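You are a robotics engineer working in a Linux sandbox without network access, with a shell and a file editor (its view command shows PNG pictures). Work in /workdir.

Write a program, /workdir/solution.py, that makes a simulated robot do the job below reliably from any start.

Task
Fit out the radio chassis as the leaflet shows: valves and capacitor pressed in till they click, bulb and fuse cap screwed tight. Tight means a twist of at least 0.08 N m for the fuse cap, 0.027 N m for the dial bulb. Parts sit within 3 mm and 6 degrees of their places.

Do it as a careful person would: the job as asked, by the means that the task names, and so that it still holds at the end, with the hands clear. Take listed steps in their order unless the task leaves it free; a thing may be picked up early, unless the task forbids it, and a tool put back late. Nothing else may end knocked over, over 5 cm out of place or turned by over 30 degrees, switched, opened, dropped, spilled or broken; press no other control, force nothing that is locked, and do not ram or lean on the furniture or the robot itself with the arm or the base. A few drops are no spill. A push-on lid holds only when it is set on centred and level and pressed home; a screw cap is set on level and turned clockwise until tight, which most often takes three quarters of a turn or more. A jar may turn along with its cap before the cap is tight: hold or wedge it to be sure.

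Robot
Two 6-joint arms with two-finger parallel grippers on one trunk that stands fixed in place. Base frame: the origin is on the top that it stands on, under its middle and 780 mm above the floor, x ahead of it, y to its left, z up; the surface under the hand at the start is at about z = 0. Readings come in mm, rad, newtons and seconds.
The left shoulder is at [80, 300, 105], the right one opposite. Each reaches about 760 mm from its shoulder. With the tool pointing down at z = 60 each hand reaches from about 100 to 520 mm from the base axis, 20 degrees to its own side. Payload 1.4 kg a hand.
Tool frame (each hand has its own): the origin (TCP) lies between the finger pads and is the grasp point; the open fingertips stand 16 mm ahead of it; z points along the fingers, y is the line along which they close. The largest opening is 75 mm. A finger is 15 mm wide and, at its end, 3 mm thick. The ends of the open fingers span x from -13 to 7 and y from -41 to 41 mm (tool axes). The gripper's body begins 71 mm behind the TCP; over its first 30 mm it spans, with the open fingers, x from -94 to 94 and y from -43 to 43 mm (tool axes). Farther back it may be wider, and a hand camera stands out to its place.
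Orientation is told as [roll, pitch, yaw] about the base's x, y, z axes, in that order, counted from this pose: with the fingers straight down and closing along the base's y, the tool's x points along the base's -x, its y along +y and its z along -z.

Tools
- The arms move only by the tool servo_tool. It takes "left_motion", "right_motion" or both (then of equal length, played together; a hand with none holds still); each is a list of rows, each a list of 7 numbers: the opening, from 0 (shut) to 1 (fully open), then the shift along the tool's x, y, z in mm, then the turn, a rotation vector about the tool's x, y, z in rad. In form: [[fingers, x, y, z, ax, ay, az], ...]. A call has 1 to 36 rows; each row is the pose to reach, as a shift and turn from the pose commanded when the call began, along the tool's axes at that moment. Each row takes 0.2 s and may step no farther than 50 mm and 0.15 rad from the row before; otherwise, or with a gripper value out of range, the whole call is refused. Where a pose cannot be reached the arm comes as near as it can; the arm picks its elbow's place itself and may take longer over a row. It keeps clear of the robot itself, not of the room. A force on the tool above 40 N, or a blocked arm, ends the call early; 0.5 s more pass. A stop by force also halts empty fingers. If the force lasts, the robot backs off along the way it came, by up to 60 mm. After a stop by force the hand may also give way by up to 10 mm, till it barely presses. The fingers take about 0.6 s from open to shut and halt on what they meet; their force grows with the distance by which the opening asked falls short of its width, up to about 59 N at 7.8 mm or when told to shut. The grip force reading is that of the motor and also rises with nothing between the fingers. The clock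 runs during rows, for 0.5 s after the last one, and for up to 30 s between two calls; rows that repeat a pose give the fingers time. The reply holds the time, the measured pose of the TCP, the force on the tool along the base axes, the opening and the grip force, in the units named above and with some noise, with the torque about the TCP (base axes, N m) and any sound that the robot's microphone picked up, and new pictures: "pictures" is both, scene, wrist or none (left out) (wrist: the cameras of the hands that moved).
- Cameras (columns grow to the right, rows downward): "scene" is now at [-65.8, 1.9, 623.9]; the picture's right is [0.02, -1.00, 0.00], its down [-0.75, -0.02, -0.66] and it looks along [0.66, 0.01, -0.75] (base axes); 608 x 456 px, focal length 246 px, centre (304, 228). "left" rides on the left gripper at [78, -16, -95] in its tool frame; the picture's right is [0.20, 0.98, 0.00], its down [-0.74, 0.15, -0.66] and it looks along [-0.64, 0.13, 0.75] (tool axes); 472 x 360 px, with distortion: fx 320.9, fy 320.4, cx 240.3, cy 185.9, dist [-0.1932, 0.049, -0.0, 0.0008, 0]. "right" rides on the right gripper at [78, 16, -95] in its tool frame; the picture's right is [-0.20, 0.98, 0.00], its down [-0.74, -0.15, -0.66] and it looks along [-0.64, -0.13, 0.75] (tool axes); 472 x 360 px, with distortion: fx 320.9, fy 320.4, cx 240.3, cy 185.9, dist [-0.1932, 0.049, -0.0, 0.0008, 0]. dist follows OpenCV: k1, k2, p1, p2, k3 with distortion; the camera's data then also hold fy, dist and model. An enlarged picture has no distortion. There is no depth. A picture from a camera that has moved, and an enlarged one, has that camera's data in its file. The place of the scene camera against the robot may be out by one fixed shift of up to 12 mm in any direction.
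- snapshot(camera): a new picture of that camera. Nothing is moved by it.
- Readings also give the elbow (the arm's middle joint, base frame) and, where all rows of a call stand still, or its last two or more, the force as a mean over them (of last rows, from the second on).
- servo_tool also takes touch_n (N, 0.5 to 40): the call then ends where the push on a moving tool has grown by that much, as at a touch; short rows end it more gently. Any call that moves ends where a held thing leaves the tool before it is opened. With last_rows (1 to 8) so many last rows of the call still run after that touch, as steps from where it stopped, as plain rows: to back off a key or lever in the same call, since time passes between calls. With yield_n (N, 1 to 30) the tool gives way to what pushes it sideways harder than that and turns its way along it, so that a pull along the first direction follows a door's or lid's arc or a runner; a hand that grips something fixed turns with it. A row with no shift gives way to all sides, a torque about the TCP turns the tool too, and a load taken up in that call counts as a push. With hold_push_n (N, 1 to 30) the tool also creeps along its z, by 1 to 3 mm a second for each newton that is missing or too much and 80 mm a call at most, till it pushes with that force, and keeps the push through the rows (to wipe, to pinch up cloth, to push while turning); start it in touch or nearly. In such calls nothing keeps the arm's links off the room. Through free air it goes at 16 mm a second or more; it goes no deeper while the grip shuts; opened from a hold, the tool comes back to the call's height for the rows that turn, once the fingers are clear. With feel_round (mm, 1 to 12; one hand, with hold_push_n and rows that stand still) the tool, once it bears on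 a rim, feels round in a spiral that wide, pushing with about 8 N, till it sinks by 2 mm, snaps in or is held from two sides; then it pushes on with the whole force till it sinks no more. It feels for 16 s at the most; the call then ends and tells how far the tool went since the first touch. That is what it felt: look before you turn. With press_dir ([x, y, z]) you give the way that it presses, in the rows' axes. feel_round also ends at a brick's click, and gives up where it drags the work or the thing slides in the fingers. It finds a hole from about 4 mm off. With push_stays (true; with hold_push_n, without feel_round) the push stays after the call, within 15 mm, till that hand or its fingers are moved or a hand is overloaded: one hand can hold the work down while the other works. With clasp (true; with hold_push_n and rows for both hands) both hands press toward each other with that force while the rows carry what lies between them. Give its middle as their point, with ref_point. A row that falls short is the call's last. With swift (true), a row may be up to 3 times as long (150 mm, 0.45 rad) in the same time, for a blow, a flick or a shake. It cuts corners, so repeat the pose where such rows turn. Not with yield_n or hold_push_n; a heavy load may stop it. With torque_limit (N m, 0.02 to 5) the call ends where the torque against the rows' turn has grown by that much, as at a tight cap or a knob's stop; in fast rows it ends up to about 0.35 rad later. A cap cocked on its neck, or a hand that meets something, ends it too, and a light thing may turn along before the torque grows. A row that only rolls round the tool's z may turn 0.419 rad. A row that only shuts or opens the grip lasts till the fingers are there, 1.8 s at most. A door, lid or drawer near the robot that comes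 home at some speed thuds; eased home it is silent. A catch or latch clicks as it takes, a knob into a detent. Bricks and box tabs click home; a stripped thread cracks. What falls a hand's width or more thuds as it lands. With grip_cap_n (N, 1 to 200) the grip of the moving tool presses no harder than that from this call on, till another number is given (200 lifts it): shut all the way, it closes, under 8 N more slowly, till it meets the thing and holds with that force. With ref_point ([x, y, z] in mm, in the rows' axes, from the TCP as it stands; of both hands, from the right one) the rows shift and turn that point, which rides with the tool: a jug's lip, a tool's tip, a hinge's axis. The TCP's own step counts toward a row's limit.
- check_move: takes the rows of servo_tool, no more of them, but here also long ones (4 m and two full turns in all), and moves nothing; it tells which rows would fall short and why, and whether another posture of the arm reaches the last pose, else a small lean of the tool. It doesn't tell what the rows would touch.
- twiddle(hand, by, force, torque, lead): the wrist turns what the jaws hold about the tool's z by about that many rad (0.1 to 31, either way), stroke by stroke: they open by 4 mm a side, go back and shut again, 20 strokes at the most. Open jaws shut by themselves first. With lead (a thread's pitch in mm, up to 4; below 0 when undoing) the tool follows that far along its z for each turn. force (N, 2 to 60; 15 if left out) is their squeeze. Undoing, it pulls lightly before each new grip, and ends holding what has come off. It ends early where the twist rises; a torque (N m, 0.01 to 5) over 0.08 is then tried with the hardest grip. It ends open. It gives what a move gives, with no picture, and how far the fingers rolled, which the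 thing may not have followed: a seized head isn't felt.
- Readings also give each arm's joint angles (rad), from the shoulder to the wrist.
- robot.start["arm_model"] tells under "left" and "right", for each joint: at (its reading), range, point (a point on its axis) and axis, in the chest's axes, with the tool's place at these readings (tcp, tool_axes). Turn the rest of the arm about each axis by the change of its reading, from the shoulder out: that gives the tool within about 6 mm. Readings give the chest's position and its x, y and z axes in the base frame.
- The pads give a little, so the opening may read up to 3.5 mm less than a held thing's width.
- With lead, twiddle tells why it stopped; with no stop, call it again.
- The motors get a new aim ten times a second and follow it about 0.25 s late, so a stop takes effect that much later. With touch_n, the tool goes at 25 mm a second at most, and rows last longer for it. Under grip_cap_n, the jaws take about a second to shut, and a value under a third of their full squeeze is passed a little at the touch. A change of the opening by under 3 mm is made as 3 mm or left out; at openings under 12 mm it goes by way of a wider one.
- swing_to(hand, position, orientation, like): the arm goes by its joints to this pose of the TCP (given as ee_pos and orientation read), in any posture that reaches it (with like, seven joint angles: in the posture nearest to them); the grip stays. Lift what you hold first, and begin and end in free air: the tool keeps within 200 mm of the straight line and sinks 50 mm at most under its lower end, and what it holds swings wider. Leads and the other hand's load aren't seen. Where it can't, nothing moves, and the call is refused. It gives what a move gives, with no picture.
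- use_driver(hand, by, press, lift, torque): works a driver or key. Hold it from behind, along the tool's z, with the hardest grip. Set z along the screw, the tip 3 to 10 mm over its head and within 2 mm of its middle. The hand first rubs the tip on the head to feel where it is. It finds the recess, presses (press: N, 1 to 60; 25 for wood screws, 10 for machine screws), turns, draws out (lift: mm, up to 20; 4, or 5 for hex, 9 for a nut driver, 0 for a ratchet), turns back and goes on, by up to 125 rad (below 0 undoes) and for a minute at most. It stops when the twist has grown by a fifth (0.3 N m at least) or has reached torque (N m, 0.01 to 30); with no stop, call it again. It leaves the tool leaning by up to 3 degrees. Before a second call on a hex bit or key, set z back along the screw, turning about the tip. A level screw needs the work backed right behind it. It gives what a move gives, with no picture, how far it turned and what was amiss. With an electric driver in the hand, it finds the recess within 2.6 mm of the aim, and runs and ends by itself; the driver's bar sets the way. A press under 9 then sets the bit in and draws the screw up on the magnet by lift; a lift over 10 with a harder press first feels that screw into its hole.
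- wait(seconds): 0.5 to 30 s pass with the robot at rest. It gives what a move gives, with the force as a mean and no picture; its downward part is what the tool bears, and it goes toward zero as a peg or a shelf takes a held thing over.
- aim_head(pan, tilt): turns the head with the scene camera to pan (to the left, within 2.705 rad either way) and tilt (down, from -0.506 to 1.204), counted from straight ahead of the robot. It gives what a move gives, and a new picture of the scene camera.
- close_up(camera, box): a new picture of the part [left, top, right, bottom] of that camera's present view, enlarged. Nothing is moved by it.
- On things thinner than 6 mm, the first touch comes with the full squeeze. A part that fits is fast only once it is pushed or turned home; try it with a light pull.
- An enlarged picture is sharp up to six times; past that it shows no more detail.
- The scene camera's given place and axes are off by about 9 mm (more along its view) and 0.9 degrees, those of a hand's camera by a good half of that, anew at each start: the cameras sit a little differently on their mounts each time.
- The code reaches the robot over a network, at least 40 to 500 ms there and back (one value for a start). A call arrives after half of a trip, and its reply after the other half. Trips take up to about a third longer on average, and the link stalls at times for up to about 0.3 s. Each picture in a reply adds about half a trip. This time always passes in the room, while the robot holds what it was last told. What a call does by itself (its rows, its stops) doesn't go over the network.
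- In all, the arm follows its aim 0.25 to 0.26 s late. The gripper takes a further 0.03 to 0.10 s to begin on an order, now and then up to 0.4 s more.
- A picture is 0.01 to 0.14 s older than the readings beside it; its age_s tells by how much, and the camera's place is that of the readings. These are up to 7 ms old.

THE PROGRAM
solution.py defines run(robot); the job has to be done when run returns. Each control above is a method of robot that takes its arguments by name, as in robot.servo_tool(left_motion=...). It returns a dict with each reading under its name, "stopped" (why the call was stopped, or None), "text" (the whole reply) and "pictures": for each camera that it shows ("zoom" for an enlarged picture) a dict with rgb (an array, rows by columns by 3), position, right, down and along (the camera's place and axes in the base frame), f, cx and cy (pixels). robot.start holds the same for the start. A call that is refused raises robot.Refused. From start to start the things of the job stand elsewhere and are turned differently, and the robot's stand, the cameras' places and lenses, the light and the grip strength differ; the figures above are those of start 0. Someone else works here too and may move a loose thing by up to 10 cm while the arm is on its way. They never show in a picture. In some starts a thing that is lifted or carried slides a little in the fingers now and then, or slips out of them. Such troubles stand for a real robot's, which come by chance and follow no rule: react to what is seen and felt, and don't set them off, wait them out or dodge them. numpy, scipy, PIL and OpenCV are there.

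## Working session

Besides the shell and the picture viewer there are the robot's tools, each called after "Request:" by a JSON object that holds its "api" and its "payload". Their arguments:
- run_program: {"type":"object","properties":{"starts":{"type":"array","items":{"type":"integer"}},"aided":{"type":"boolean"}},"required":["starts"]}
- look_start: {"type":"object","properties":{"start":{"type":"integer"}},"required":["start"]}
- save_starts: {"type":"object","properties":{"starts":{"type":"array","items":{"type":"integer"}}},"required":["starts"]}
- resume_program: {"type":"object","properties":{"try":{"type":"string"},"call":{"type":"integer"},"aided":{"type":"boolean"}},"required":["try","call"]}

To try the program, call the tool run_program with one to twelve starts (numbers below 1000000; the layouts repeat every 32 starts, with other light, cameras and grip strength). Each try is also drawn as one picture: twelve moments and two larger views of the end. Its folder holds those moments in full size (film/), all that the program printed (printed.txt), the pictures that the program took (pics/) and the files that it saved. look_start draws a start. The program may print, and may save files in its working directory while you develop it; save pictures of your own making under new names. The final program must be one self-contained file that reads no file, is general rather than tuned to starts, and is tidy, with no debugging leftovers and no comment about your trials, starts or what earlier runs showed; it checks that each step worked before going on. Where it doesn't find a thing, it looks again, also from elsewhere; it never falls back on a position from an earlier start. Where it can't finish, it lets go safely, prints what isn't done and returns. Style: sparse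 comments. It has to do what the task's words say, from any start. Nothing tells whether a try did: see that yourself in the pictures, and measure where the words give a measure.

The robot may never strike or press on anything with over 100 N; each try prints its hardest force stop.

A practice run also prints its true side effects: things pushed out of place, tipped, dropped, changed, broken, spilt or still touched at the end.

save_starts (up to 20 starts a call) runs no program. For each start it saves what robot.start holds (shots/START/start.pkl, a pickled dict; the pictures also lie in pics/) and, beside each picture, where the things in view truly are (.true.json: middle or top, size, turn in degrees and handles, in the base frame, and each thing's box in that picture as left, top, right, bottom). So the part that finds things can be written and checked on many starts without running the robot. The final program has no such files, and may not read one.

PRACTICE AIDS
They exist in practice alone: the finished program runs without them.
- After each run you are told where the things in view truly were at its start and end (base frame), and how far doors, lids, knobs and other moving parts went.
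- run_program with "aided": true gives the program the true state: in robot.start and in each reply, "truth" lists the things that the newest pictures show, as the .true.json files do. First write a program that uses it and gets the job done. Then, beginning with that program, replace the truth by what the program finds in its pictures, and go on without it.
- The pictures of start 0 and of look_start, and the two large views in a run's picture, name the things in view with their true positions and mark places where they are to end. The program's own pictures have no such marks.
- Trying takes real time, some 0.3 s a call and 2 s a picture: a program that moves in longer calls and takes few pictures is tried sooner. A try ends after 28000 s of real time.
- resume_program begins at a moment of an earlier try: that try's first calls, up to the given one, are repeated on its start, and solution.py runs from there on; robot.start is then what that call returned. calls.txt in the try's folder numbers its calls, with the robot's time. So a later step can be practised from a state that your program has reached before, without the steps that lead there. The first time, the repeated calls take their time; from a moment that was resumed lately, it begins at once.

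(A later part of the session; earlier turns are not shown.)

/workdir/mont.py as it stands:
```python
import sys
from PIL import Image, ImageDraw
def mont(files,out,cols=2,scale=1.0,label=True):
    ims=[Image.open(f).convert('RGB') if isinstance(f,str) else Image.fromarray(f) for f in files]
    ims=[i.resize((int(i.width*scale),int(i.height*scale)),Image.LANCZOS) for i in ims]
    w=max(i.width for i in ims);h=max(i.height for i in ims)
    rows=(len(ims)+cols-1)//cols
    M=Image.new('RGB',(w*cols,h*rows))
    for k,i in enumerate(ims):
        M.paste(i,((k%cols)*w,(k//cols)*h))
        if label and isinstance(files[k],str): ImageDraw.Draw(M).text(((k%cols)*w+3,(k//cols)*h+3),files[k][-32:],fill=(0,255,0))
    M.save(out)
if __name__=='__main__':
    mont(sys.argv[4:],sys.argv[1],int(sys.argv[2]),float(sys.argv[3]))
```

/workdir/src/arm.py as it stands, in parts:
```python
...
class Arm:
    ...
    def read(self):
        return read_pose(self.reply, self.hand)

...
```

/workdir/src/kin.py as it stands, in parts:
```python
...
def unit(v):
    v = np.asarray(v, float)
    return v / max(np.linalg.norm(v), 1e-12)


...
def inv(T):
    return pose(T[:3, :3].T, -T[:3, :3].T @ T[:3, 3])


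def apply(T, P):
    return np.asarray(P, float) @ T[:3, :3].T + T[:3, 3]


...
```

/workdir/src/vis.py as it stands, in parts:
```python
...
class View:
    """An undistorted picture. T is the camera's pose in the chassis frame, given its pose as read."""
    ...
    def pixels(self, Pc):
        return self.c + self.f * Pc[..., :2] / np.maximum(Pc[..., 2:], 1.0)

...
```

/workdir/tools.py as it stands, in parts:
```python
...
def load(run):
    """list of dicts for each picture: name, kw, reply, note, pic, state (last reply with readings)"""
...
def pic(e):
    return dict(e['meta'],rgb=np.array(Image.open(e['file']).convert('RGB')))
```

```bash
cd /workdir && cat src/chassis.py src/arm.py src/dev.py exp3.py tools.py
```

```text
PLATE = 54.0
BOARD = 9.0
# x, y, outer radius, inner radius, height
TUBES = {
    'bulb': (-7.55, -146.0, 7.45, 5.0, 9.6),
    'fuse': (45.7, -135.95, 10.0, 6.4, 19.7),
    'large valve': (40.65, 43.25, 20.3, 16.75, 8.5),
    'capacitor': (40.65, -18.2, 18.85, 15.15, 8.5),
    'red valve': (40.65, -77.6, 17.35, 13.65, 8.5),
    'left': (-39.8, 125.8, 14.8, 11.25, 8.5),
    'middle': (-39.8, 13.05, 14.8, 11.25, 8.5),
    'right': (-39.8, -99.7, 14.8, 11.25, 8.5),
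}
FRAMES = {'silver coil': (-39.8, 69.4, 15.5, 13.4, 8.45), 'copper coil': (-39.8, -43.3, 15.5, 13.4, 8.45)}
SOCKETS = {**TUBES, **FRAMES}
CORE = ([23.2, 88.85, PLATE], [58.4, 153.7, 105.5])
CHASSIS = [Block(corners(*box)) for box in (([-80, -162, BOARD], [80, 162, PLATE]), CORE, ([11, 100, 60], [71, 143, 100]))]
KNOBS = [Block(corners([-94, y - 12, 24], [-80, y + 12, 50])) for y in (-135, 135)]


def chassis_edges(eye, step):
    lines = []
    for x, y, outer, inner, h in TUBES.values():
        lines += [circle(r, PLATE + h, step, (x, y))[:2] for r in (outer, inner)]
        P, tangent, out = circle(outer, PLATE, step, (x, y))
        near = out @ (eye - [x, y, 0]) > outer
        lines.append((P[near], tangent[near]))
        P, tangent, _ = circle(inner, PLATE, step, (x, y))
        mouth = P + (eye - P) * h / max(eye[2] - PLATE, 1)
        clear = np.hypot(mouth[:, 0] - x, mouth[:, 1] - y) < inner - 0.5
        lines.append((P[clear], tangent[clear]))
    for x, y, outer, inner, h in FRAMES.values():
        lines += box_edges([x - outer, y - outer, PLATE], [x + outer, y + outer, PLATE + h], eye, step)
        rim = corners([x - inner, y - inner, PLATE + h], [x + inner, y + inner, PLATE + h])[[0, 2, 6, 4, 0]]
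        lines += [segment(a, b, step) for a, b in zip(rim, rim[1:])]
    rim = corners([-79.2, -162, PLATE], [79.2, 162, PLATE])[[0, 2, 6, 4, 0]]
    lines += [segment(a, b, 2 * step) for a, b in zip(rim, rim[1:])]
    lines += [circle(2.2, PLATE + 1.1, step, (-73.2, y))[:2] for y in np.linspace(-154, 154, 6)]
    lines += box_edges(*CORE, eye, 1.5 * step)
    P, tangent = joined(lines)
    seen = ~(CHASSIS[1].hides(P, eye, -1) | CHASSIS[2].hides(P, eye, 1))
    return P[seen], tangent[seen]


FULL = 75.0
LINK_MASS = np.array([1.47, 0.98, 0.47, 0.4, 0.75])
# base shift and turn, joint offsets, give per N m, camera shift and turn
CAL_SPREAD = np.r_[[12] * 3, 0.004, 0.004, 0.02, 0.02, 0.02, 0.02, 0.06, 0.06, 0.06, 1e-4, 0.001, 0.002, 0.004, 0.004, 1e-4, [7] * 3, [0.008] * 3]
CAL_USUAL = np.r_[np.zeros(12), 0, 0.0005, 0.0015, 0.003, 0.003, 0, np.zeros(6)]


def heading(azimuth, lean, roll=0.0):
    """Tool axes that lean from straight down toward the azimuth, the camera underneath."""
    return rot([0, 0, azimuth]) @ rot([0, -lean, 0]) @ DOWN @ rot([0, 0, roll])


class Arm:
    """One arm, with the model that maps its readings to where the hand truly is in the chassis frame."""

    def __init__(self, robot, hand):
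        self.robot, self.hand = robot, hand
        self.side = 1 if hand == 'left' else -1
        self.chain = Chain(robot.start, hand)
        self.reply = robot.start
        self.grip = 1.0
        self.stand = np.eye(4)
        self.cal = CAL_USUAL.copy()
        self.sightings = []
        self.camera_on_tool = None
        self.mounts = [inv(self.read) @ camera_pose(robot.start['pictures'][hand])]
        self.mount = self.mounts[0]

    def reading(self, name):
        return self.reply[self.hand + '_' + name]

    @property
    def read(self):
        return read_pose(self.reply, self.hand)

    @property
    def q(self):
        return self.joints_of(self.read)

    def joints_of(self, read):
        rough = np.array(self.reading('joint angles'))[JOINTS]
        q = self.chain.ik(read, rough)
        return rough if q is None or np.abs(q - rough).max() > 0.2 else q

    def load(self, q):
        F, pts, axes = self.chain.frames(q)
        centres = np.vstack([(pts[1:4] + pts[2:5]) / 2, pts[5], apply(F, [-44, 0, -90])])
        lever = centres[None] - pts[:, None]
        moment = axes[:, None, 1] * lever[..., 0] - axes[:, None, 0] * lever[..., 1]
        return (moment * np.triu(np.ones((6, 5)), -1)) @ LINK_MASS * 9.81e-3

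    def flange(self, q, cal, load=None):
        load = self.load(q) if load is None else load
        return self.stand @ shifted(cal[:6]) @ self.chain.fk(q + cal[6:12] + cal[12:18] * load)

    def camera_at(self, q):
        return self.flange(q, self.cal) @ self.mount @ shifted(self.cal[18:])

    @property
    def lens(self):
        """The camera's pose in the frame of the fingers."""
        return self.mount @ shifted(self.cal[18:]) if self.camera_on_tool is None else self.camera_on_tool

    def tool_at(self, q):
        return self.camera_at(q) @ inv(self.lens)

    @property
    def T(self):
        return self.tool_at(self.q)

    def joints_for(self, T, seed):
        """Motor angles that truly put the tool at T, or None."""
        goal = inv(self.stand @ shifted(self.cal[:6])) @ T @ self.lens @ inv(self.mount @ shifted(self.cal[18:]))
        q = self.chain.ik(goal, seed + self.cal[6:12])
        if q is None:
            return None
        q = q - self.cal[6:12] - self.cal[12:18] * self.load(q)
        return q if np.all((q > self.chain.lo + 0.015) & (q < self.chain.hi - 0.015)) else None

    def calibrate(self):
        self.mount = pose(Rot.from_matrix([M[:3, :3] for M in self.mounts]).mean().as_matrix(),
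                          np.mean([M[:3, 3] for M in self.mounts], 0))

        def misfit(cal):
            lens = self.mount @ shifted(cal[18:])
            return np.concatenate([weigh @ twist_of(back @ self.flange(q, cal, load) @ lens)
                                   for q, load, back, weigh in self.sightings] + [(cal - CAL_USUAL) / CAL_SPREAD])

        for _ in range(3):
            r = misfit(self.cal)
            J = np.array([(misfit(self.cal + 1e-3 * s) - r) / 1e-3 for s in np.diag(CAL_SPREAD)]).T
            w = np.r_[np.repeat(1 / (1 + (r[:-24].reshape(-1, 6) ** 2).sum(1) / 40), 6), np.ones(24)]
            self.cal = self.cal - CAL_SPREAD * np.linalg.solve((J * w[:, None]).T @ J, J.T @ (w * r))

    def add_sighting(self, view, information):
        noise = np.linalg.inv(information) + np.diag([0.4] * 3 + [0.0015] * 3) ** 2
        self.sightings.append((view.q, self.load(view.q), inv(view.T), np.linalg.inv(np.linalg.cholesky(noise))))
        self.mounts.append(inv(self.read) @ view.given)
        self.calibrate()

    def look(self, box=(0, 0, 472, 360)):
        view = View(self.robot.close_up(camera=self.hand, box=[float(b) for b in box])['pictures']['zoom'])
        view.q = self.joints_of(view.given @ inv(self.mount))
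        view.T = self.camera_at(view.q)
        return view

    def send(self, rows, **options):
        rows = [[float(v) for v in row] for row in rows]
        self.reply = self.robot.servo_tool(**{self.hand + '_motion': rows}, **options)
        return self.reply

    def follow(self, path, step=40.0, turn=0.13, **options):
        """Runs through the motor angles in turn, by straight lines between them."""
        dense = [self.q]
        for q in path:
            n = int(np.abs(q - dense[-1]).max() / 0.02) + 1
            dense += list(np.linspace(dense[-1], q, n + 1)[1:])
        poses = [self.chain.fk(q) for q in dense]
        gaps = [twist_of(inv(a) @ b) for a, b in zip(poses, poses[1:])]
        way = np.r_[0, np.cumsum([max(np.linalg.norm(g[:3]) / step, np.linalg.norm(g[3:]) / turn, 1e-6) for g in gaps])]
        n = int(way[-1] * 1.1) + 1
        marks = np.linspace(0, way[-1], n + 1)[1:]
        if n > 2:
            marks = np.r_[0.4 * marks[0], marks[:-1], marks[-1] - 0.3 * marks[0], marks[-1]]
        goals = [self.chain.fk([np.interp(m, way, col) for col in np.array(dense).T]) for m in marks]
        for chunk in np.array_split(np.arange(len(goals)), (len(goals) + 17) // 18):
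            back = inv(self.read)
            if self.send([[self.grip, *twist_of(back @ goals[k])] for k in chunk], **options)['stopped']:
                return False
        return True

import pickle as _pk, time as _tm, os as _os
class Spy:
    """development only: logs every call"""
    def __init__(self, robot):
        self._r = robot; self.Refused = robot.Refused; self.start = robot.start
        self.log = [('start', {}, self._slim(robot.start), '')]; self.note = ''
    def _slim(self, r):
        d = {k: v for k, v in r.items() if k != 'pictures'}
        d['pictures'] = {c: {k: v for k, v in p.items() if k != 'rgb'} for c, p in (r.get('pictures') or {}).items()}
        return d
    def __getattr__(self, name):
        f = getattr(self._r, name)
        def g(**kw):
            r = f(**kw)
            self.log.append((name, kw, self._slim(r), self.note))
            return r
        return g
    def save(self):
        _pk.dump(self.log, open('log.pkl', 'wb'))
def turned_onto(view, contour, span):
    P, t = contour(view.T[:3, 3], 6)
    Pc, tc = apply(inv(view.T), P), t @ view.T[:3, :3]
    keep = view.shows(view.pixels(Pc), -30) & (Pc[:, 2] > 20)
    Pc, tc = Pc[keep], tc[keep]
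    best = (-1, np.eye(3))
    angles = np.arange(-span, span + 1e-6, 0.013)
    for rz in np.arange(-round(span / 0.06), round(span / 0.06) + 1) * 0.035:
        for rx in angles:
            Rs = Rot.from_rotvec([[rx, ry, rz] for ry in angles]).as_matrix()
            Q = np.einsum('kij,ni->knj', Rs, Pc)
            uv = view.pixels(Q)
            s = ((view.edge_support(uv, view.pixels(Q + 0.1 * tc) - uv, 2) - 0.4) * view.shows(uv)).sum(1)
            if s.max() > best[0]: best = (s.max(), Rs[s.argmax()])
    return view.T @ pose(best[1], [0, 0, 0])
def locate(views, widths, spread=(15,.05), contour=chassis_edges):
    T0=views[0].T
    f=Fit([(v,contour) for v in views],lambda x:[inv(T0@shifted(x))]*len(views),lambda x:x/np.repeat(spread,3),np.zeros(6),widths,3.0)
    for v in views:v.T=T0@shifted(f.x)
    return f
def zoom(robot, pic, Tc, P, half, cam='scene'):
    c=apply(inv(Tc),P)
    u,v=pic['cx']+pic['f']*c[0]/c[2],pic['cy']+pic['f']*c[1]/c[2]; w=pic['f']*half/c[2]
    H,W=pic['rgb'].shape[:2]
    V=View(robot.close_up(camera=cam,box=[float(max(0,u-w)),float(max(0,v-0.75*w)),float(min(W,u+w)),float(min(H,v+0.75*w))])['pictures']['zoom']);V.T=Tc
    return V
def goto(A,T):
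    q=A.joints_for(T,A.q)
    if q is None: print('unreachable',A.hand,T[:3,3]);return False
    A.follow([q]);return True
def park(A):
    goto(A,A.stand@pose(heading(A.side*0.35,0.75),[280,A.side*380,320]))
def setup(robot):
    L,R=Arm(robot,'left'),Arm(robot,'right')
    for A in (L,R):
        goto(A,pose(heading(0,0.4),[380,A.side*300,220]));park(A)
    pic=robot.aim_head(pan=0.0,tilt=0.9)['pictures']['scene']
    cy=[o['centre'][1] for o in robot.start['truth'] if o['name']=='radio chassis'][0]
    W=pose(np.eye(3),[-390,-cy,0]);Tc=W@camera_pose(pic)
    robot.note='chassis'
    v=zoom(robot,pic,Tc,[0,0,40],400);v.T=turned_onto(v,chassis_edges,0.04);locate([v],[4,3,2,1]);Tc=v.T
    vs=[zoom(robot,pic,Tc,[0,y,54],110) for y in (-85,85)]
    f=locate(vs,[2,1,.5,.5]);Tc=vs[0].T;print('scene',f.score,twist_of(inv(W@vs[0].given)@Tc))
    robot.note='calib'
    for A in (L,R):
        A.stand=W;s=A.side
        for k,(x,y,z,az,tilt,roll) in enumerate([(-70,90,210,-0.6,0.4,0),(-100,30,180,0,0.3,0),(-40,120,180,-1.2,0.3,0),(-40,90,185,-0.6,0.3,0.9),(-60,40,180,-0.6,0.35,-0.9),(-60,30,170,-0.6,0.65,0)]):
            if not goto(A,pose(heading(s*az,tilt,s*roll),[x,s*y-cy*.3,z])):continue
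            v=A.look();T0=v.T
            if k<2: v.T=turned_onto(v,chassis_edges,0.15 if k==0 else .05)
            f=locate([v],[5,4,3,2,1.5,1,.6]);print(A.hand,round(f.score,2),f.count,twist_of(inv(T0)@v.T)*[1,1,1,57,57,57])
            A.add_sighting(v,f.information)
        park(A)
        print(A.cal[:3],np.degrees(A.cal[3:12]),A.cal[18:21])
    return L,R,pic,Tc,W
def run(robot):
    np.set_printoptions(precision=2,suppress=True,linewidth=200)
    robot = Spy(robot)
    L,R,pic,Tc,W=setup(robot)
    robot.note='tiles'
    for x in (-150,20,160):
        for y in (-400,-230,0,230,400): zoom(robot,pic,Tc,[x,y,20],140)
    robot.note='truth'
    things={}
    for l in robot.log:
        for o in l[2].get('truth') or []: things[tuple(o['centre'])]=o
    things=[o for o in things.values() if any(w in o['name'] for w in ('valve','fuse','bulb','capac','coil','screening'))]
    data=dict(Tc=Tc,W=W,things=things,views=[],cal={A.hand:(A.cal,A.mount) for A in (L,R)})
    for k,o in enumerate(things):
        robot.note='part%d'%k
        zoom(robot,pic,Tc,apply(W,o['centre']),75)
    for A in (L,R):
        s=A.side
        robot.note='fingers'
        goto(A,W@pose(heading(-s*.8,.7),[200,s*150,250]))
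        for g in (1,.6,.3,0):
            A.grip=g;goto(A,W@pose(heading(-s*.8,0),[170,s*80,90]));A.follow([A.q])
            for box in ((0,0,472,360),(90,90,390,320)):
                v=A.look(box);data['views'].append((len(robot.log)-1,v.T,A.T))
        robot.note='fingers_scene'
        A.grip=.5
        for az,tilt,roll in [(-1.57,1.3,0),(-1.57,1.3,-.7),(-1.57,1.3,0.9),(-1.57,1.3,1.8),(-2.2,1.2,-1)]:
            if goto(A,W@pose(heading(s*az,tilt,s*roll),[110,s*0,150])):
                zoom(robot,pic,Tc,apply(A.T,[-10,0,-25]),80);data['views'].append((len(robot.log)-1,Tc,A.T))
        A.grip=1
        goto(A,W@pose(heading(-s*.8,.7),[200,s*150,250]))
        for k,o in enumerate(things):
            if (o['centre'][1]>-W[1,3]-60)!=(s>0):continue
            robot.note='part%d'%k
            c=apply(W,o['centre']);az0=np.arctan2(o['centre'][1]-s*300,o['centre'][0]-60)
            for daz in (-1.2,0,1.2):
                Rm=heading(az0,.15)@rot([0,0,daz]);T=pose(Rm,c+[0,0,125-c[2]*.4]+Rm[:,0]*25)
                if A.joints_for(T,A.q) is None: T=pose(heading(az0,.35)@rot([0,0,daz]),T[:3,3]-[30*np.cos(az0),30*np.sin(az0),0])
                if goto(A,T):
                    cc=apply(inv(A.camera_at(A.q)),c);u,v=240+300*cc[0]/cc[2],186+300*cc[1]/cc[2];w=300*70/cc[2]
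                    if v<-10: continue
                    V=A.look((max(0,u-w),max(0,v-.8*w),min(472,u+w),min(360,max(v,20)+.8*w)));data['views'].append((len(robot.log)-1,V.T,A.T))
        goto(A,W@pose(heading(0,.5),[350,s*300,250]))
        park(A)
    _pk.dump(data,open('data.pkl','wb'))
    robot.save()
import pickle,glob,json,os,sys
import numpy as np,cv2
from PIL import Image
from mont import mont
np.set_printoptions(precision=2,suppress=True,linewidth=200)
def load(run):
    """list of dicts for each picture: name, kw, reply, note, pic, state (last reply with readings)"""
    if not os.path.isdir(run): run='runs/'+run
    log=pickle.load(open(run+'/log.pkl','rb'))
    files=sorted(glob.glob(run+'/pics/*.png'),key=lambda f:(int(os.path.basename(f).split('_')[0]),f))
    groups={}
    for f in files: groups.setdefault(int(os.path.basename(f).split('_')[0]),[]).append(f)
    groups=[groups[k] for k in sorted(groups)]
    out=[];g=0;state=None
    for i,(name,kw,r,note) in enumerate(log):
        if 'left_ee_pos' in r: state=r
        if r['pictures']:
            for f in groups[g]:
                c=os.path.basename(f)[:-4].split('_')[1]
                out.append(dict(i=i,name=name,kw=kw,reply=r,note=note,cam=kw.get('camera',c),file=f,meta=r['pictures'][c],state=state))
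            g+=1
    return log,out
def pic(e):
    return dict(e['meta'],rgb=np.array(Image.open(e['file']).convert('RGB')))
```

```bash
cd /workdir && ls runs runs/006_start0 runs/006_start0/pics | head -60; cat cal_parts2.py; cat show_parts.py; cat mont.py
```

```text
runs:
002_start0
003_start0
004_start0
004_start4
005_start0
005_start2
006_start0
006_start4
006_start9

runs/006_start0:
calls.txt
data.pkl
film
film.png
log.pkl
pics
printed.txt
solution.py

runs/006_start0/pics:
000_left.json
000_left.png
000_right.json
000_right.png
000_scene.json
000_scene.png
006_scene.json
006_scene.png
007_zoom.json
007_zoom.png
008_zoom.json
008_zoom.png
009_zoom.json
009_zoom.png
011_zoom.json
011_zoom.png
014_zoom.json
014_zoom.png
016_zoom.json
016_zoom.png
019_zoom.json
019_zoom.png
021_zoom.json
021_zoom.png
024_zoom.json
024_zoom.png
028_zoom.json
028_zoom.png
030_zoom.json
030_zoom.png
033_zoom.json
033_zoom.png
035_zoom.json
035_zoom.png
038_zoom.json
038_zoom.png
040_zoom.json
040_zoom.png
exec(open('cal_parts.py').read().split("if __name__")[0])
# pieces: (profile, marked)
PP={'small valve':[([(0,0),(0,9.8),(1,10.8),(20,10.8),(20.1,10.5),(52,10.5),(58,8),(62,3),(62,0)],[3]),([(23,0),(23,8.3),(24,8.3),(24,5.5),(45,5.5),(45,8.3),(46,8.3),(46,0)],[2,5])],
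'large valve':[([(0,0),(0,15.3),(1,16.3),(18,16.3),(18.1,14.3),(24,14.5),(54,19.5),(74,14),(83,13.5),(91,4),(91,0)],[3]),([(22,0),(22,11.5),(23,11.5),(23,8),(72,8),(72,11.5),(73,11.5),(73,0)],[2,5])],
'red valve':[([(0,0),(0,13.2),(18,13.2),(18.1,12.8),(25,13.3),(46,16),(69,10.8),(79,3.5),(79,0)],[1,2,7])],
'blue capacitor':[([(0,0),(0,13.2),(1.5,14.8),(49,14.9),(55.5,14.9),(66,14.8),(68,12),(68,0)],[3,4,6])],
'dial bulb':[([(0,0),(0,4),(.7,4.7),(12,4.7),(17,8),(26,8),(32,5.5),(34,2.5),(34,0)],[3])],
'fuse cartridge':[([(0,0),(0,6.1),(7,6.1),(29,6.1),(35.3,6.1),(36,5.3),(36,0)],[1,2,3,5])],
'fuse cap':[([(0,0),(0,10.5),(0,13.4),(30,13.4),(30,0)],[1,2,3])],
'screening can':[([(0,0),(0,16.7),(11.5,16.8),(53,16.8),(68,16.7),(70,14.7),(70,4.5),(70,0)],[1,2,3,4,5,6])]}
def mk2(pieces): return lambda eye,step: joined(sum([lathe_edges(p,[p[m][0] for m in mk],eye,step) for p,mk in pieces],[]))
res=pickle.load(open('tmp/pfit.pkl','rb'));ims=[];dev=[]
for name,pieces in PP.items():
    L=pieces[0][0][-1][0];pieces=[(np.array(p,float),m) for p,m in pieces];V0=np.vstack([p for p,_ in pieces])
    inst=[]
    for run,o,vs,c in instances(name)[:8]:
        if run.startswith('005'):continue
        y=np.radians(o['yaw']);cz=np.cos(np.radians(o['tilt']))
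        axes=[[0,0,1]] if o['tilt']<20 else [[s*np.sin(y+d),-s*np.cos(y+d),cz] for s in (1,-1) for d in np.arange(-1.5,1.6,.25)]
        con=mk2(pieces)
        def sc(T):
            t=0
            for v in vs:
                P,tt=con(apply(inv(T),v.T[:3,3]),2);uv=v.project(apply(T,P));t+=v.edge_support(uv,v.project(apply(T,P+.1*tt))-uv,6).mean()
            return t
        Ts=sorted([frame(c-[1,0,1.5]-unit(a)*L/2,a) for a in axes],key=sc)[-3:]
        f=max((fit_inst(vs,T,con,[3,2,1.5,1,.7],L) for T in Ts),key=lambda f:f.score)
        if f.score>.38: inst.append([vs,f.rel,c,o,f])
    for width in (.8,.6,.5,.4,.3,.3):
        V=np.vstack([p for p,_ in pieces]);nv=V.size;H=np.eye(nv)/1.5**2;b=(V0-V).ravel()/1.5**2
        for k,(z,r) in enumerate(V0):
            if z in (0,L):H[2*k,2*k]+=1e6
            if r==0:H[2*k+1,2*k+1]+=1e6
            if k and abs(z-V0[k-1,0])<.15 and r>0 or (k and z==V0[k-1,0]):
                H[np.ix_([2*k,2*k-2],[2*k,2*k-2])]+=1e6*np.array([[1,-1],[-1,1]])
        con=mk2(pieces);segs=[];o_=0
        for p,_ in pieces: segs+=list(range(o_,o_+len(p)-1));o_+=len(p)
        segs=np.array(segs)
        for it in inst:
            vs=it[0];f=fit_inst(vs,it[4].T,con,[1.5,1,width],L);it[4]=f;Js=[];rs=[];ws=[]
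            for k,((v,P,uv,n,at,pw,sc),T) in enumerate(zip(f.found,f.rel)):
                if not len(P):continue
                zr=np.c_[P[:,2],np.hypot(P[:,0],P[:,1])];d=V[segs+1]-V[segs];t=np.clip(((zr[:,None]-V[segs])*d).sum(2)/(d*d).sum(1),0,1)
                j=np.linalg.norm(zr[:,None]-V[segs]-t[...,None]*d,axis=2).argmin(1);t=t[np.arange(len(P)),j];j=segs[j]
                J=np.zeros((len(P),nv+5+3*len(vs)));dz=((v.pixels(apply(T,P+[0,0,.01]))-uv)*n).sum(1)/.01;dr=((v.pixels(apply(T,P+.01*P*[1,1,0]/zr[:,1:]))-uv)*n).sum(1)/.01
                a=np.arange(len(P));J[a,2*j]=dz*(1-t);J[a,2*j+1]=dr*(1-t);J[a,2*j+2]=dz*t;J[a,2*j+3]=dr*t
                for m in range(5):J[:,nv+m]=((v.pixels(apply(T@shifted(1e-4*np.eye(6)[m]),P))-uv)*n).sum(1)/1e-4
                for m in range(3):J[:,nv+5+3*k+m]=((v.pixels(apply(T,P)+1e-3*np.eye(3)[m])-uv)*n).sum(1)/1e-3
                sig=max(.8,width*sc);w=pw*np.exp(-.5*(at/sig)**2);tot=w.sum(1);Js.append(J);rs.append((w*at).sum(1)/(tot+1e-9));ws.append(tot/(tot+.25)/sig**2/4)
            J=np.vstack(Js);r=np.concatenate(rs);w=np.concatenate(ws);A=(J*w[:,None]).T@J;g=J.T@(w*r)
            A[nv:,nv:]+=np.diag(1/np.r_[3,3,3,.1,.1,[.05]*3,[1.5]*(3*len(vs)-3)]**2)
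            Ci=np.linalg.inv(A[nv:,nv:]);H+=A[:nv,:nv]-A[:nv,nv:]@Ci@A[nv:,:nv];b+=g[:nv]-A[:nv,nv:]@Ci@g[nv:]
        V=V+np.linalg.solve(H,b).reshape(-1,2);V[np.abs(V)<1e-2]=0;o_=0
        for p,_ in pieces:p[:]=V[o_:o_+len(p)];o_+=len(p)
    print(name,[[(round(float(z),1),round(float(r),2)) for z,r in p] for p,_ in pieces])
    print('   ',[round(float(it[4].score),2) for it in inst],np.mean([apply(it[4].T,[0,0,L/2])-it[2] for it in inst],0))
    c=[(f.score*np.hypot(*unit(inv(T)[:3,3]-[0,0,L/2])[:2])**8*(1.2 if k==0 else 1),v,T) for vs,_,_,_,f in inst for k,(v,T) in enumerate(zip(vs,f.rel))]
    for _,v,T in sorted(c,key=lambda c:-c[0])[:2]:
        im=rect(v,T,L);eye=inv(T)[:3,3];P,_=con(eye,1.5);side=unit([-eye[1],eye[0],0]);nn=np.cross(side,[0,0,1]);Q=eye+(P-eye)*(-(eye@nn)/((P-eye)@nn))[:,None]
        for q in Q:cv2.circle(im,(int(round((q[2]+4)*5)),int(round((q@side+24)*5))),1,(0,255,0),-1)
        ims.append(im)
mont(ims,'tmp/a.png',4,1)
from tools import *
def parts(run):
    log,P=load(run);D=pickle.load(open('runs/'+run+'/data.pkl','rb'))
    out={}
    for k,o in enumerate(D['things']):
        out.setdefault(o['name'],[]).append((o,[e for e in P if e['note']=='part%d'%k]))
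    return out,P,D
if __name__=='__main__':
    A,P,D=parts('006_start0');B,_,_=parts('006_start9');C,_,_=parts('006_start4')
    def crop(e):
        im=pic(e)['rgb'];h,w=im.shape[:2];s=min(h,w);im=im[(h-s)//2:(h+s)//2,(w-s)//2:(w+s)//2];return cv2.resize(im,(330,330),interpolation=cv2.INTER_AREA)
    fs=[]
    for S,n,k in ((A,'small valve',0),(A,'large valve',0),(C,'large valve',0),(A,'red valve',0),(A,'blue capacitor',0),(C,'dial bulb',0),(B,'dial bulb',0),(A,'fuse cartridge',0),(B,'fuse cap',0),(A,'screening can',1)):
        es=S[n][k][1];fs+=[crop(e) for e in (es+es)[:3]] 
    mont(fs,'tmp/a.png',6,1)
    mont([e['file'] for e in P if e['note']=='fingers'][:8]+[e['file'] for e in P if e['note']=='fingers_scene'][:4],'tmp/b.png',4,.8)
import sys
from PIL import Image, ImageDraw
def mont(files,out,cols=2,scale=1.0,label=True):
    ims=[Image.open(f).convert('RGB') if isinstance(f,str) else Image.fromarray(f) for f in files]
    ims=[i.resize((int(i.width*scale),int(i.height*scale)),Image.LANCZOS) for i in ims]
    w=max(i.width for i in ims);h=max(i.height for i in ims)
    rows=(len(ims)+cols-1)//cols
    M=Image.new('RGB',(w*cols,h*rows))
    for k,i in enumerate(ims):
        M.paste(i,((k%cols)*w,(k//cols)*h))
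        if label and isinstance(files[k],str): ImageDraw.Draw(M).text(((k%cols)*w+3,(k//cols)*h+3),files[k][-32:],fill=(0,255,0))
    M.save(out)
if __name__=='__main__':
    mont(sys.argv[4:],sys.argv[1],int(sys.argv[2]),float(sys.argv[3]))
```

View /workdir/start0/pics/000_scene.png

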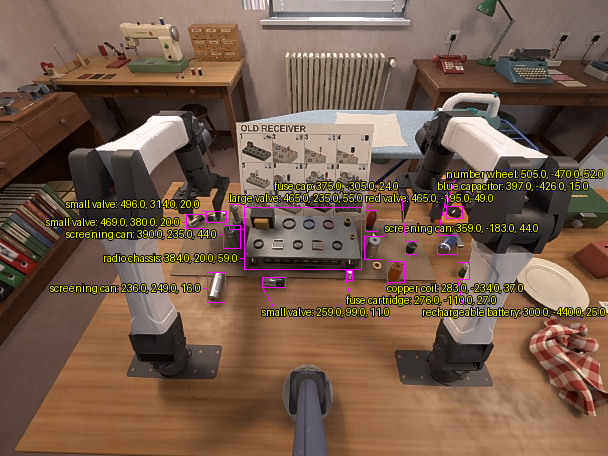

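```bash
cd /workdir && python3 show_parts.py && python3 mont.py tmp/c.png 2 1.0 runs/006_start0/pics/007_zoom.png runs/006_start0/pics/008_zoom.png runs/006_start0/pics/009_zoom.png runs/006_start0/pics/011_zoom.png; python3 -c "
from PIL import Image
for f in ['tmp/a.png','tmp/b.png','tmp/c.png']: print(Image.open(f).size)"
```

```text
(1980, 1650)
(1944, 1092)
(1216, 912)
```

View /workdir/tmp/c.png

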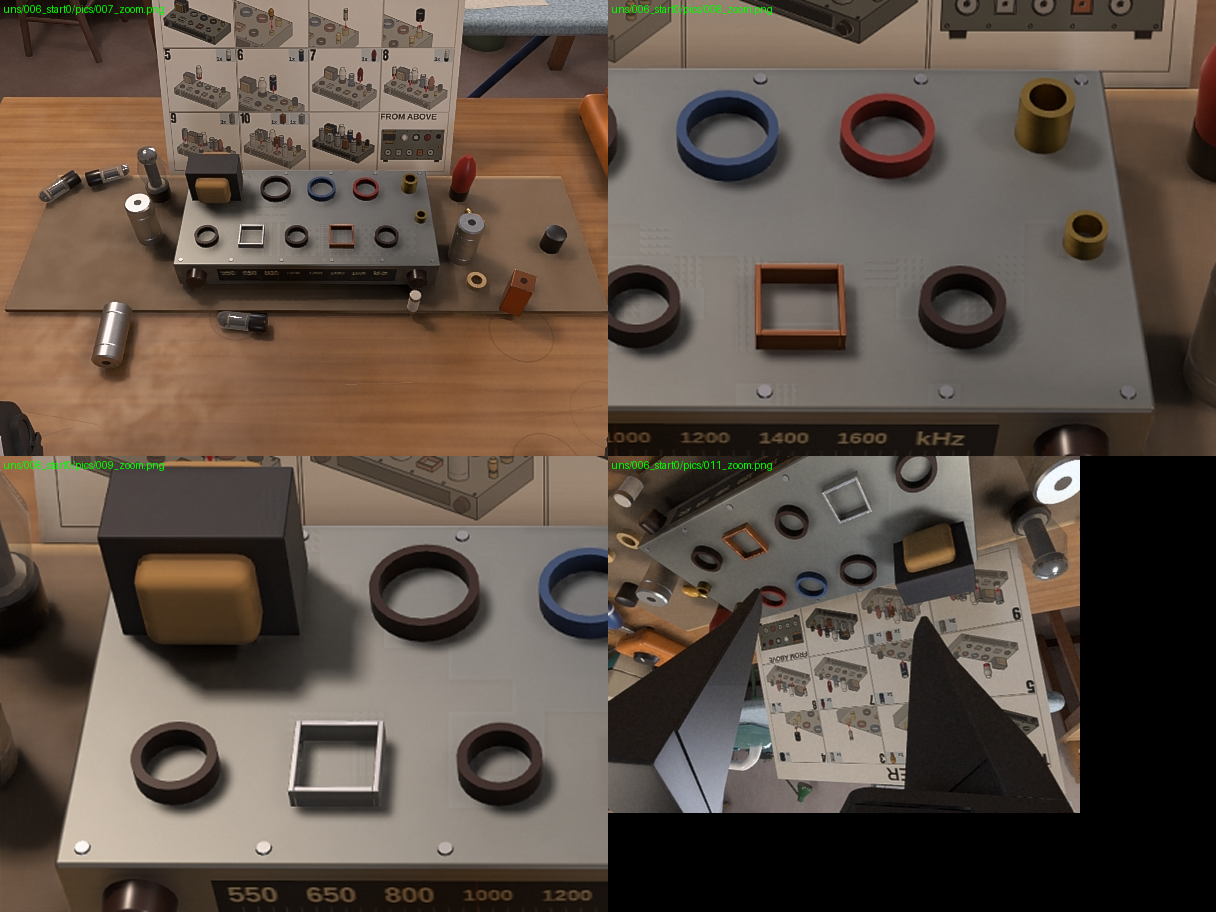

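View /workdir/tmp/b.png

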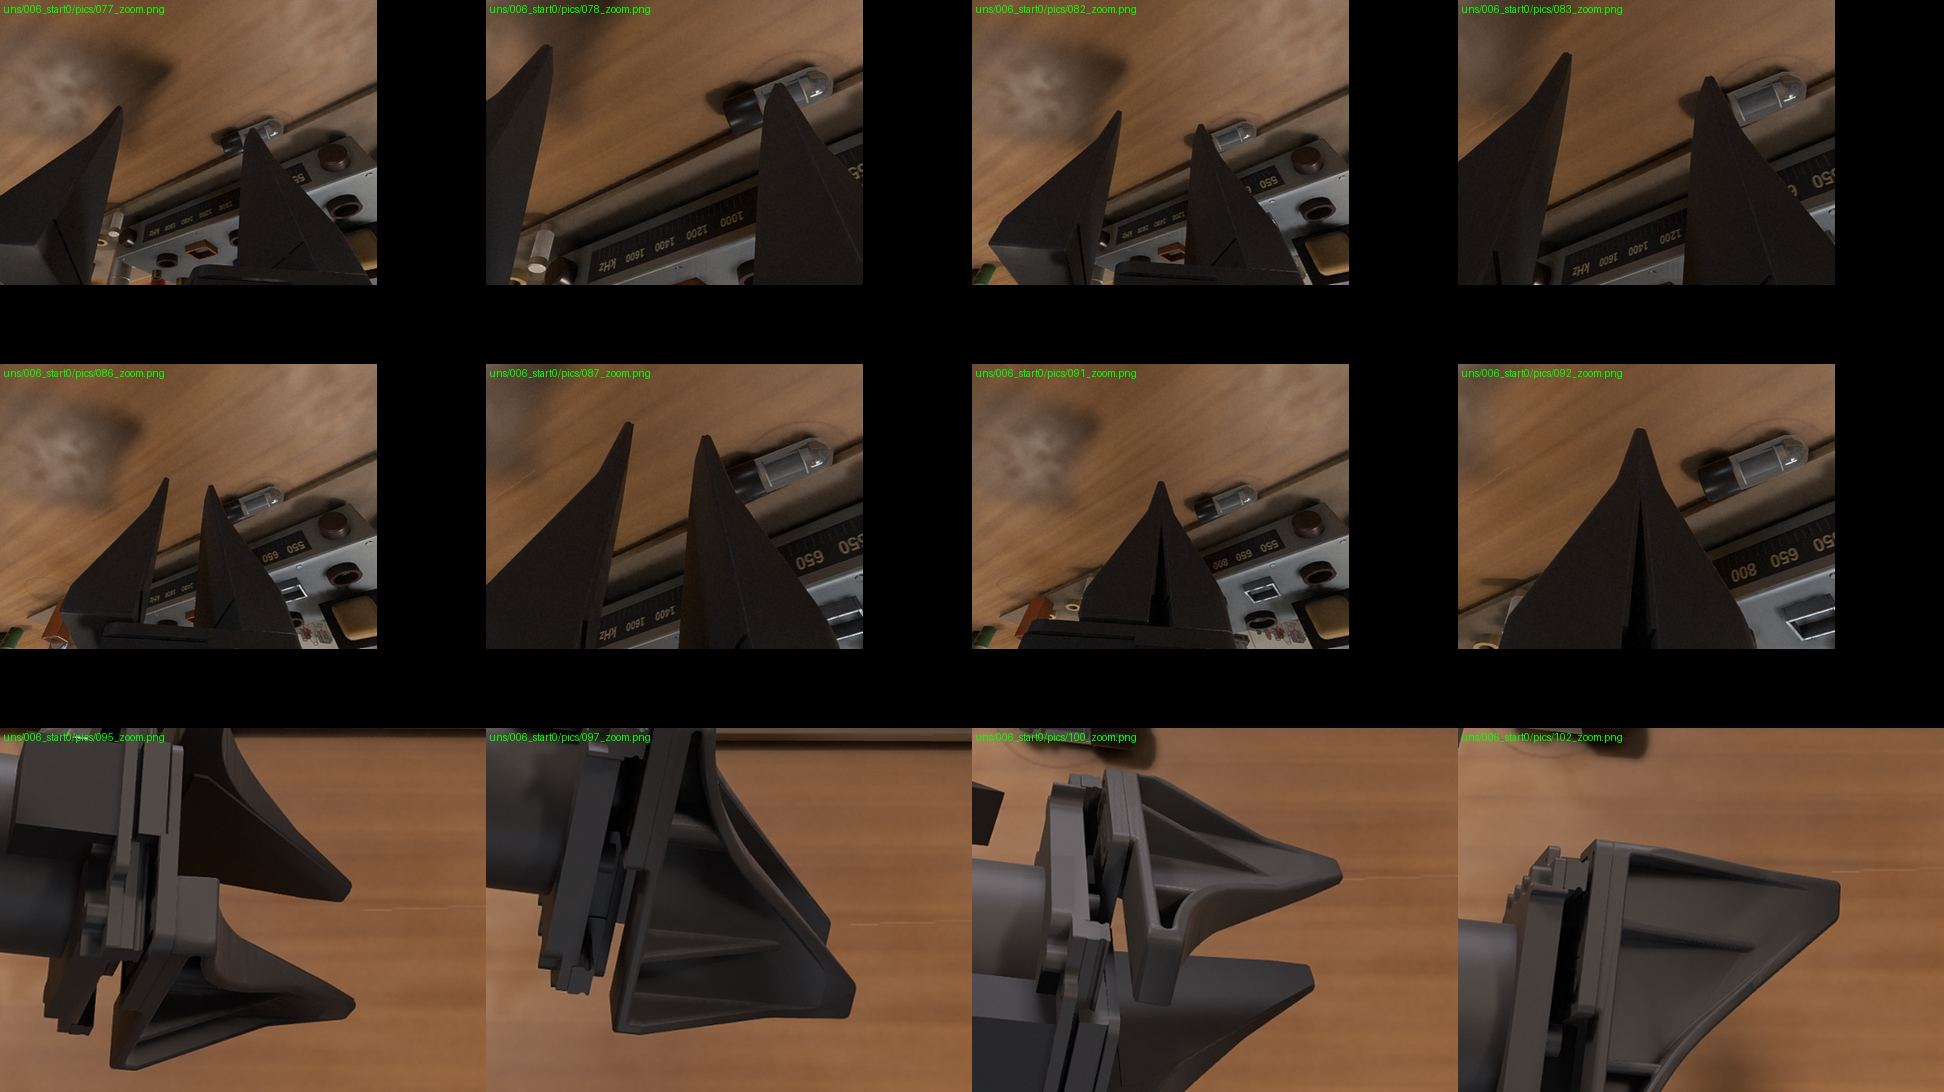

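```bash
cd /workdir && cat > lib.py <<'E'
from tools import *
for _f in ('kin','vis','chassis','arm'): exec(open('/workdir/src/%s.py'%_f).read())
E
cat > cal_fing.py <<'E'
from lib import *
def finger_views(run):
    log,P=load(run);D=pickle.load(open('runs/'+run+'/data.pkl','rb'));byi={e['i']:e for e in P};out=[]
    for i,Tc,Tt in D['views']:
        e=byi[i]
        if not e['note'].startswith('fingers'):continue
        hand=e['cam'] if e['cam']!='scene' else [k for k in ('left','right') if k+'_motion' in log[i-1][1]][0]
        v=View(pic(e));v.rel=inv(Tc)@Tt;v.hand=hand;v.cam=e['cam'];v.open=e['state'][hand+'_opening'];v.cal,v.mount=D['cal'][hand];v.file=e['file'];out.append(v)
    return out
if __name__=='__main__':
    vs=finger_views('006_start0')
    for v in vs: print(v.file,v.hand,v.open,v.cal[18:21],inv(v.rel)[:3,3])
    # orthographic-like rectification of scene views on the plane y=inner face
    ims=[]
    for v in [v for v in vs if v.cam=='scene']:
        eye=inv(v.rel)[:3,3]
        d=unit(eye)
        if abs(d[1])>.75:
            X,Z=np.meshgrid(np.arange(-105,35,.25),np.arange(-85,30,.25));Pp=np.stack([X,0*X+np.sign(d[1])*(v.open/2+2),Z],-1)
        elif abs(d[0])>.75:
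            X,Z=np.meshgrid(np.arange(-70,70,.25),np.arange(-85,30,.25));Pp=np.stack([0*X+5,X,Z],-1)
        else: continue
        uv=v.pixels(apply(v.rel,Pp)).astype(np.float32);im=np.clip(cv2.remap(v.rgb,uv,None,cv2.INTER_CUBIC)*1.6,0,255).astype(np.uint8)
        x0=X[0,0]
        for x in range(-100,71,10):
            if 0<=(x-x0)*4<im.shape[1]: cv2.line(im,(int((x-x0)*4),0),(int((x-x0)*4),999),(255,255,0) if x==0 else (0,120,0),1)
        for z in range(-80,30,10): cv2.line(im,(0,(z+85)*4),(999,(z+85)*4),(255,255,0) if z==0 else (0,120,0),1)
        ims.append(im);print(v.file,d)
    mont(ims,'tmp/a.png',3,1)
E
python3 cal_fing.py
```

```text
runs/006_start0/pics/077_zoom.png left 75.0 [ 2.22 -0.47  8.87] [ 73.42 -12.78 -87.55]
runs/006_start0/pics/078_zoom.png left 75.0 [ 2.22 -0.47  8.87] [ 73.42 -12.78 -87.55]
runs/006_start0/pics/082_zoom.png left 45.1 [ 2.22 -0.47  8.87] [ 73.54 -13.05 -87.6 ]
runs/006_start0/pics/083_zoom.png left 45.1 [ 2.22 -0.47  8.87] [ 73.54 -13.05 -87.6 ]
runs/006_start0/pics/086_zoom.png left 23.0 [ 2.22 -0.47  8.87] [ 73.04 -12.82 -87.32]
runs/006_start0/pics/087_zoom.png left 23.0 [ 2.22 -0.47  8.87] [ 73.04 -12.82 -87.31]
runs/006_start0/pics/091_zoom.png left 0.0 [ 2.22 -0.47  8.87] [ 73.32 -13.25 -87.31]
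runs/006_start0/pics/092_zoom.png left 0.0 [ 2.22 -0.47  8.87] [ 73.32 -13.25 -87.31]
runs/006_start0/pics/095_zoom.png left 38.1 [ 2.22 -0.47  8.87] [-446.35 -193.1  -131.46]
runs/006_start0/pics/097_zoom.png left 38.1 [ 2.22 -0.47  8.87] [-224.18 -432.65 -128.33]
runs/006_start0/pics/100_zoom.png left 38.1 [ 2.22 -0.47  8.87] [-428.09  229.93 -123.27]
runs/006_start0/pics/102_zoom.png left 38.1 [ 2.22 -0.47  8.87] [ -86.4   479.19 -131.36]
runs/006_start0/pics/106_zoom.png left 38.1 [ 2.22 -0.47  8.87] [-127.96 -483.57  -71.52]
runs/006_start0/pics/168_zoom.png right 75.0 [ -5.99   2.38 -10.12] [  84.23   10.53 -103.14]
runs/006_start0/pics/169_zoom.png right 75.0 [ -5.99   2.38 -10.12] [  84.23   10.53 -103.14]
runs/006_start0/pics/172_zoom.png right 45.1 [ -5.99   2.38 -10.12] [  83.78   11.01 -103.94]
runs/006_start0/pics/173_zoom.png right 45.1 [ -5.99   2.38 -10.12] [  83.78   11.01 -103.94]
runs/006_start0/pics/177_zoom.png right 23.0 [ -5.99   2.38 -10.12] [  84.28   10.71 -103.73]
runs/006_start0/pics/178_zoom.png right 23.0 [ -5.99   2.38 -10.12] [  84.28   10.71 -103.73]
runs/006_start0/pics/181_zoom.png right 0.0 [ -5.99   2.38 -10.12] [  83.94   10.65 -103.88]
runs/006_start0/pics/182_zoom.png right 0.0 [ -5.99   2.38 -10.12] [  83.94   10.65 -103.88]
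runs/006_start0/pics/184_zoom.png right 38.1 [ -5.99   2.38 -10.12] [-447.38  195.42 -122.51]
runs/006_start0/pics/186_zoom.png right 38.1 [ -5.99   2.38 -10.12] [-227.43  432.2  -120.25]
runs/006_start0/pics/189_zoom.png right 38.1 [ -5.99   2.38 -10.12] [-430.47 -229.68 -117.11]
runs/006_start0/pics/191_zoom.png right 38.1 [ -5.99   2.38 -10.12] [ -83.8  -481.96 -124.25]
runs/006_start0/pics/194_zoom.png right 38.1 [ -5.99   2.38 -10.12] [-133.19  482.08  -64.44]
runs/006_start0/pics/095_zoom.png [-0.89 -0.38 -0.26]
runs/006_start0/pics/097_zoom.png [-0.44 -0.86 -0.25]
runs/006_start0/pics/100_zoom.png [-0.85  0.46 -0.25]
runs/006_start0/pics/102_zoom.png [-0.17  0.95 -0.26]
runs/006_start0/pics/106_zoom.png [-0.25 -0.96 -0.14]
runs/006_start0/pics/184_zoom.png [-0.89  0.39 -0.24]
runs/006_start0/pics/186_zoom.png [-0.45  0.86 -0.24]
runs/006_start0/pics/189_zoom.png [-0.86 -0.46 -0.23]
runs/006_start0/pics/191_zoom.png [-0.17 -0.95 -0.25]
runs/006_start0/pics/194_zoom.png [-0.26  0.96 -0.13]
```

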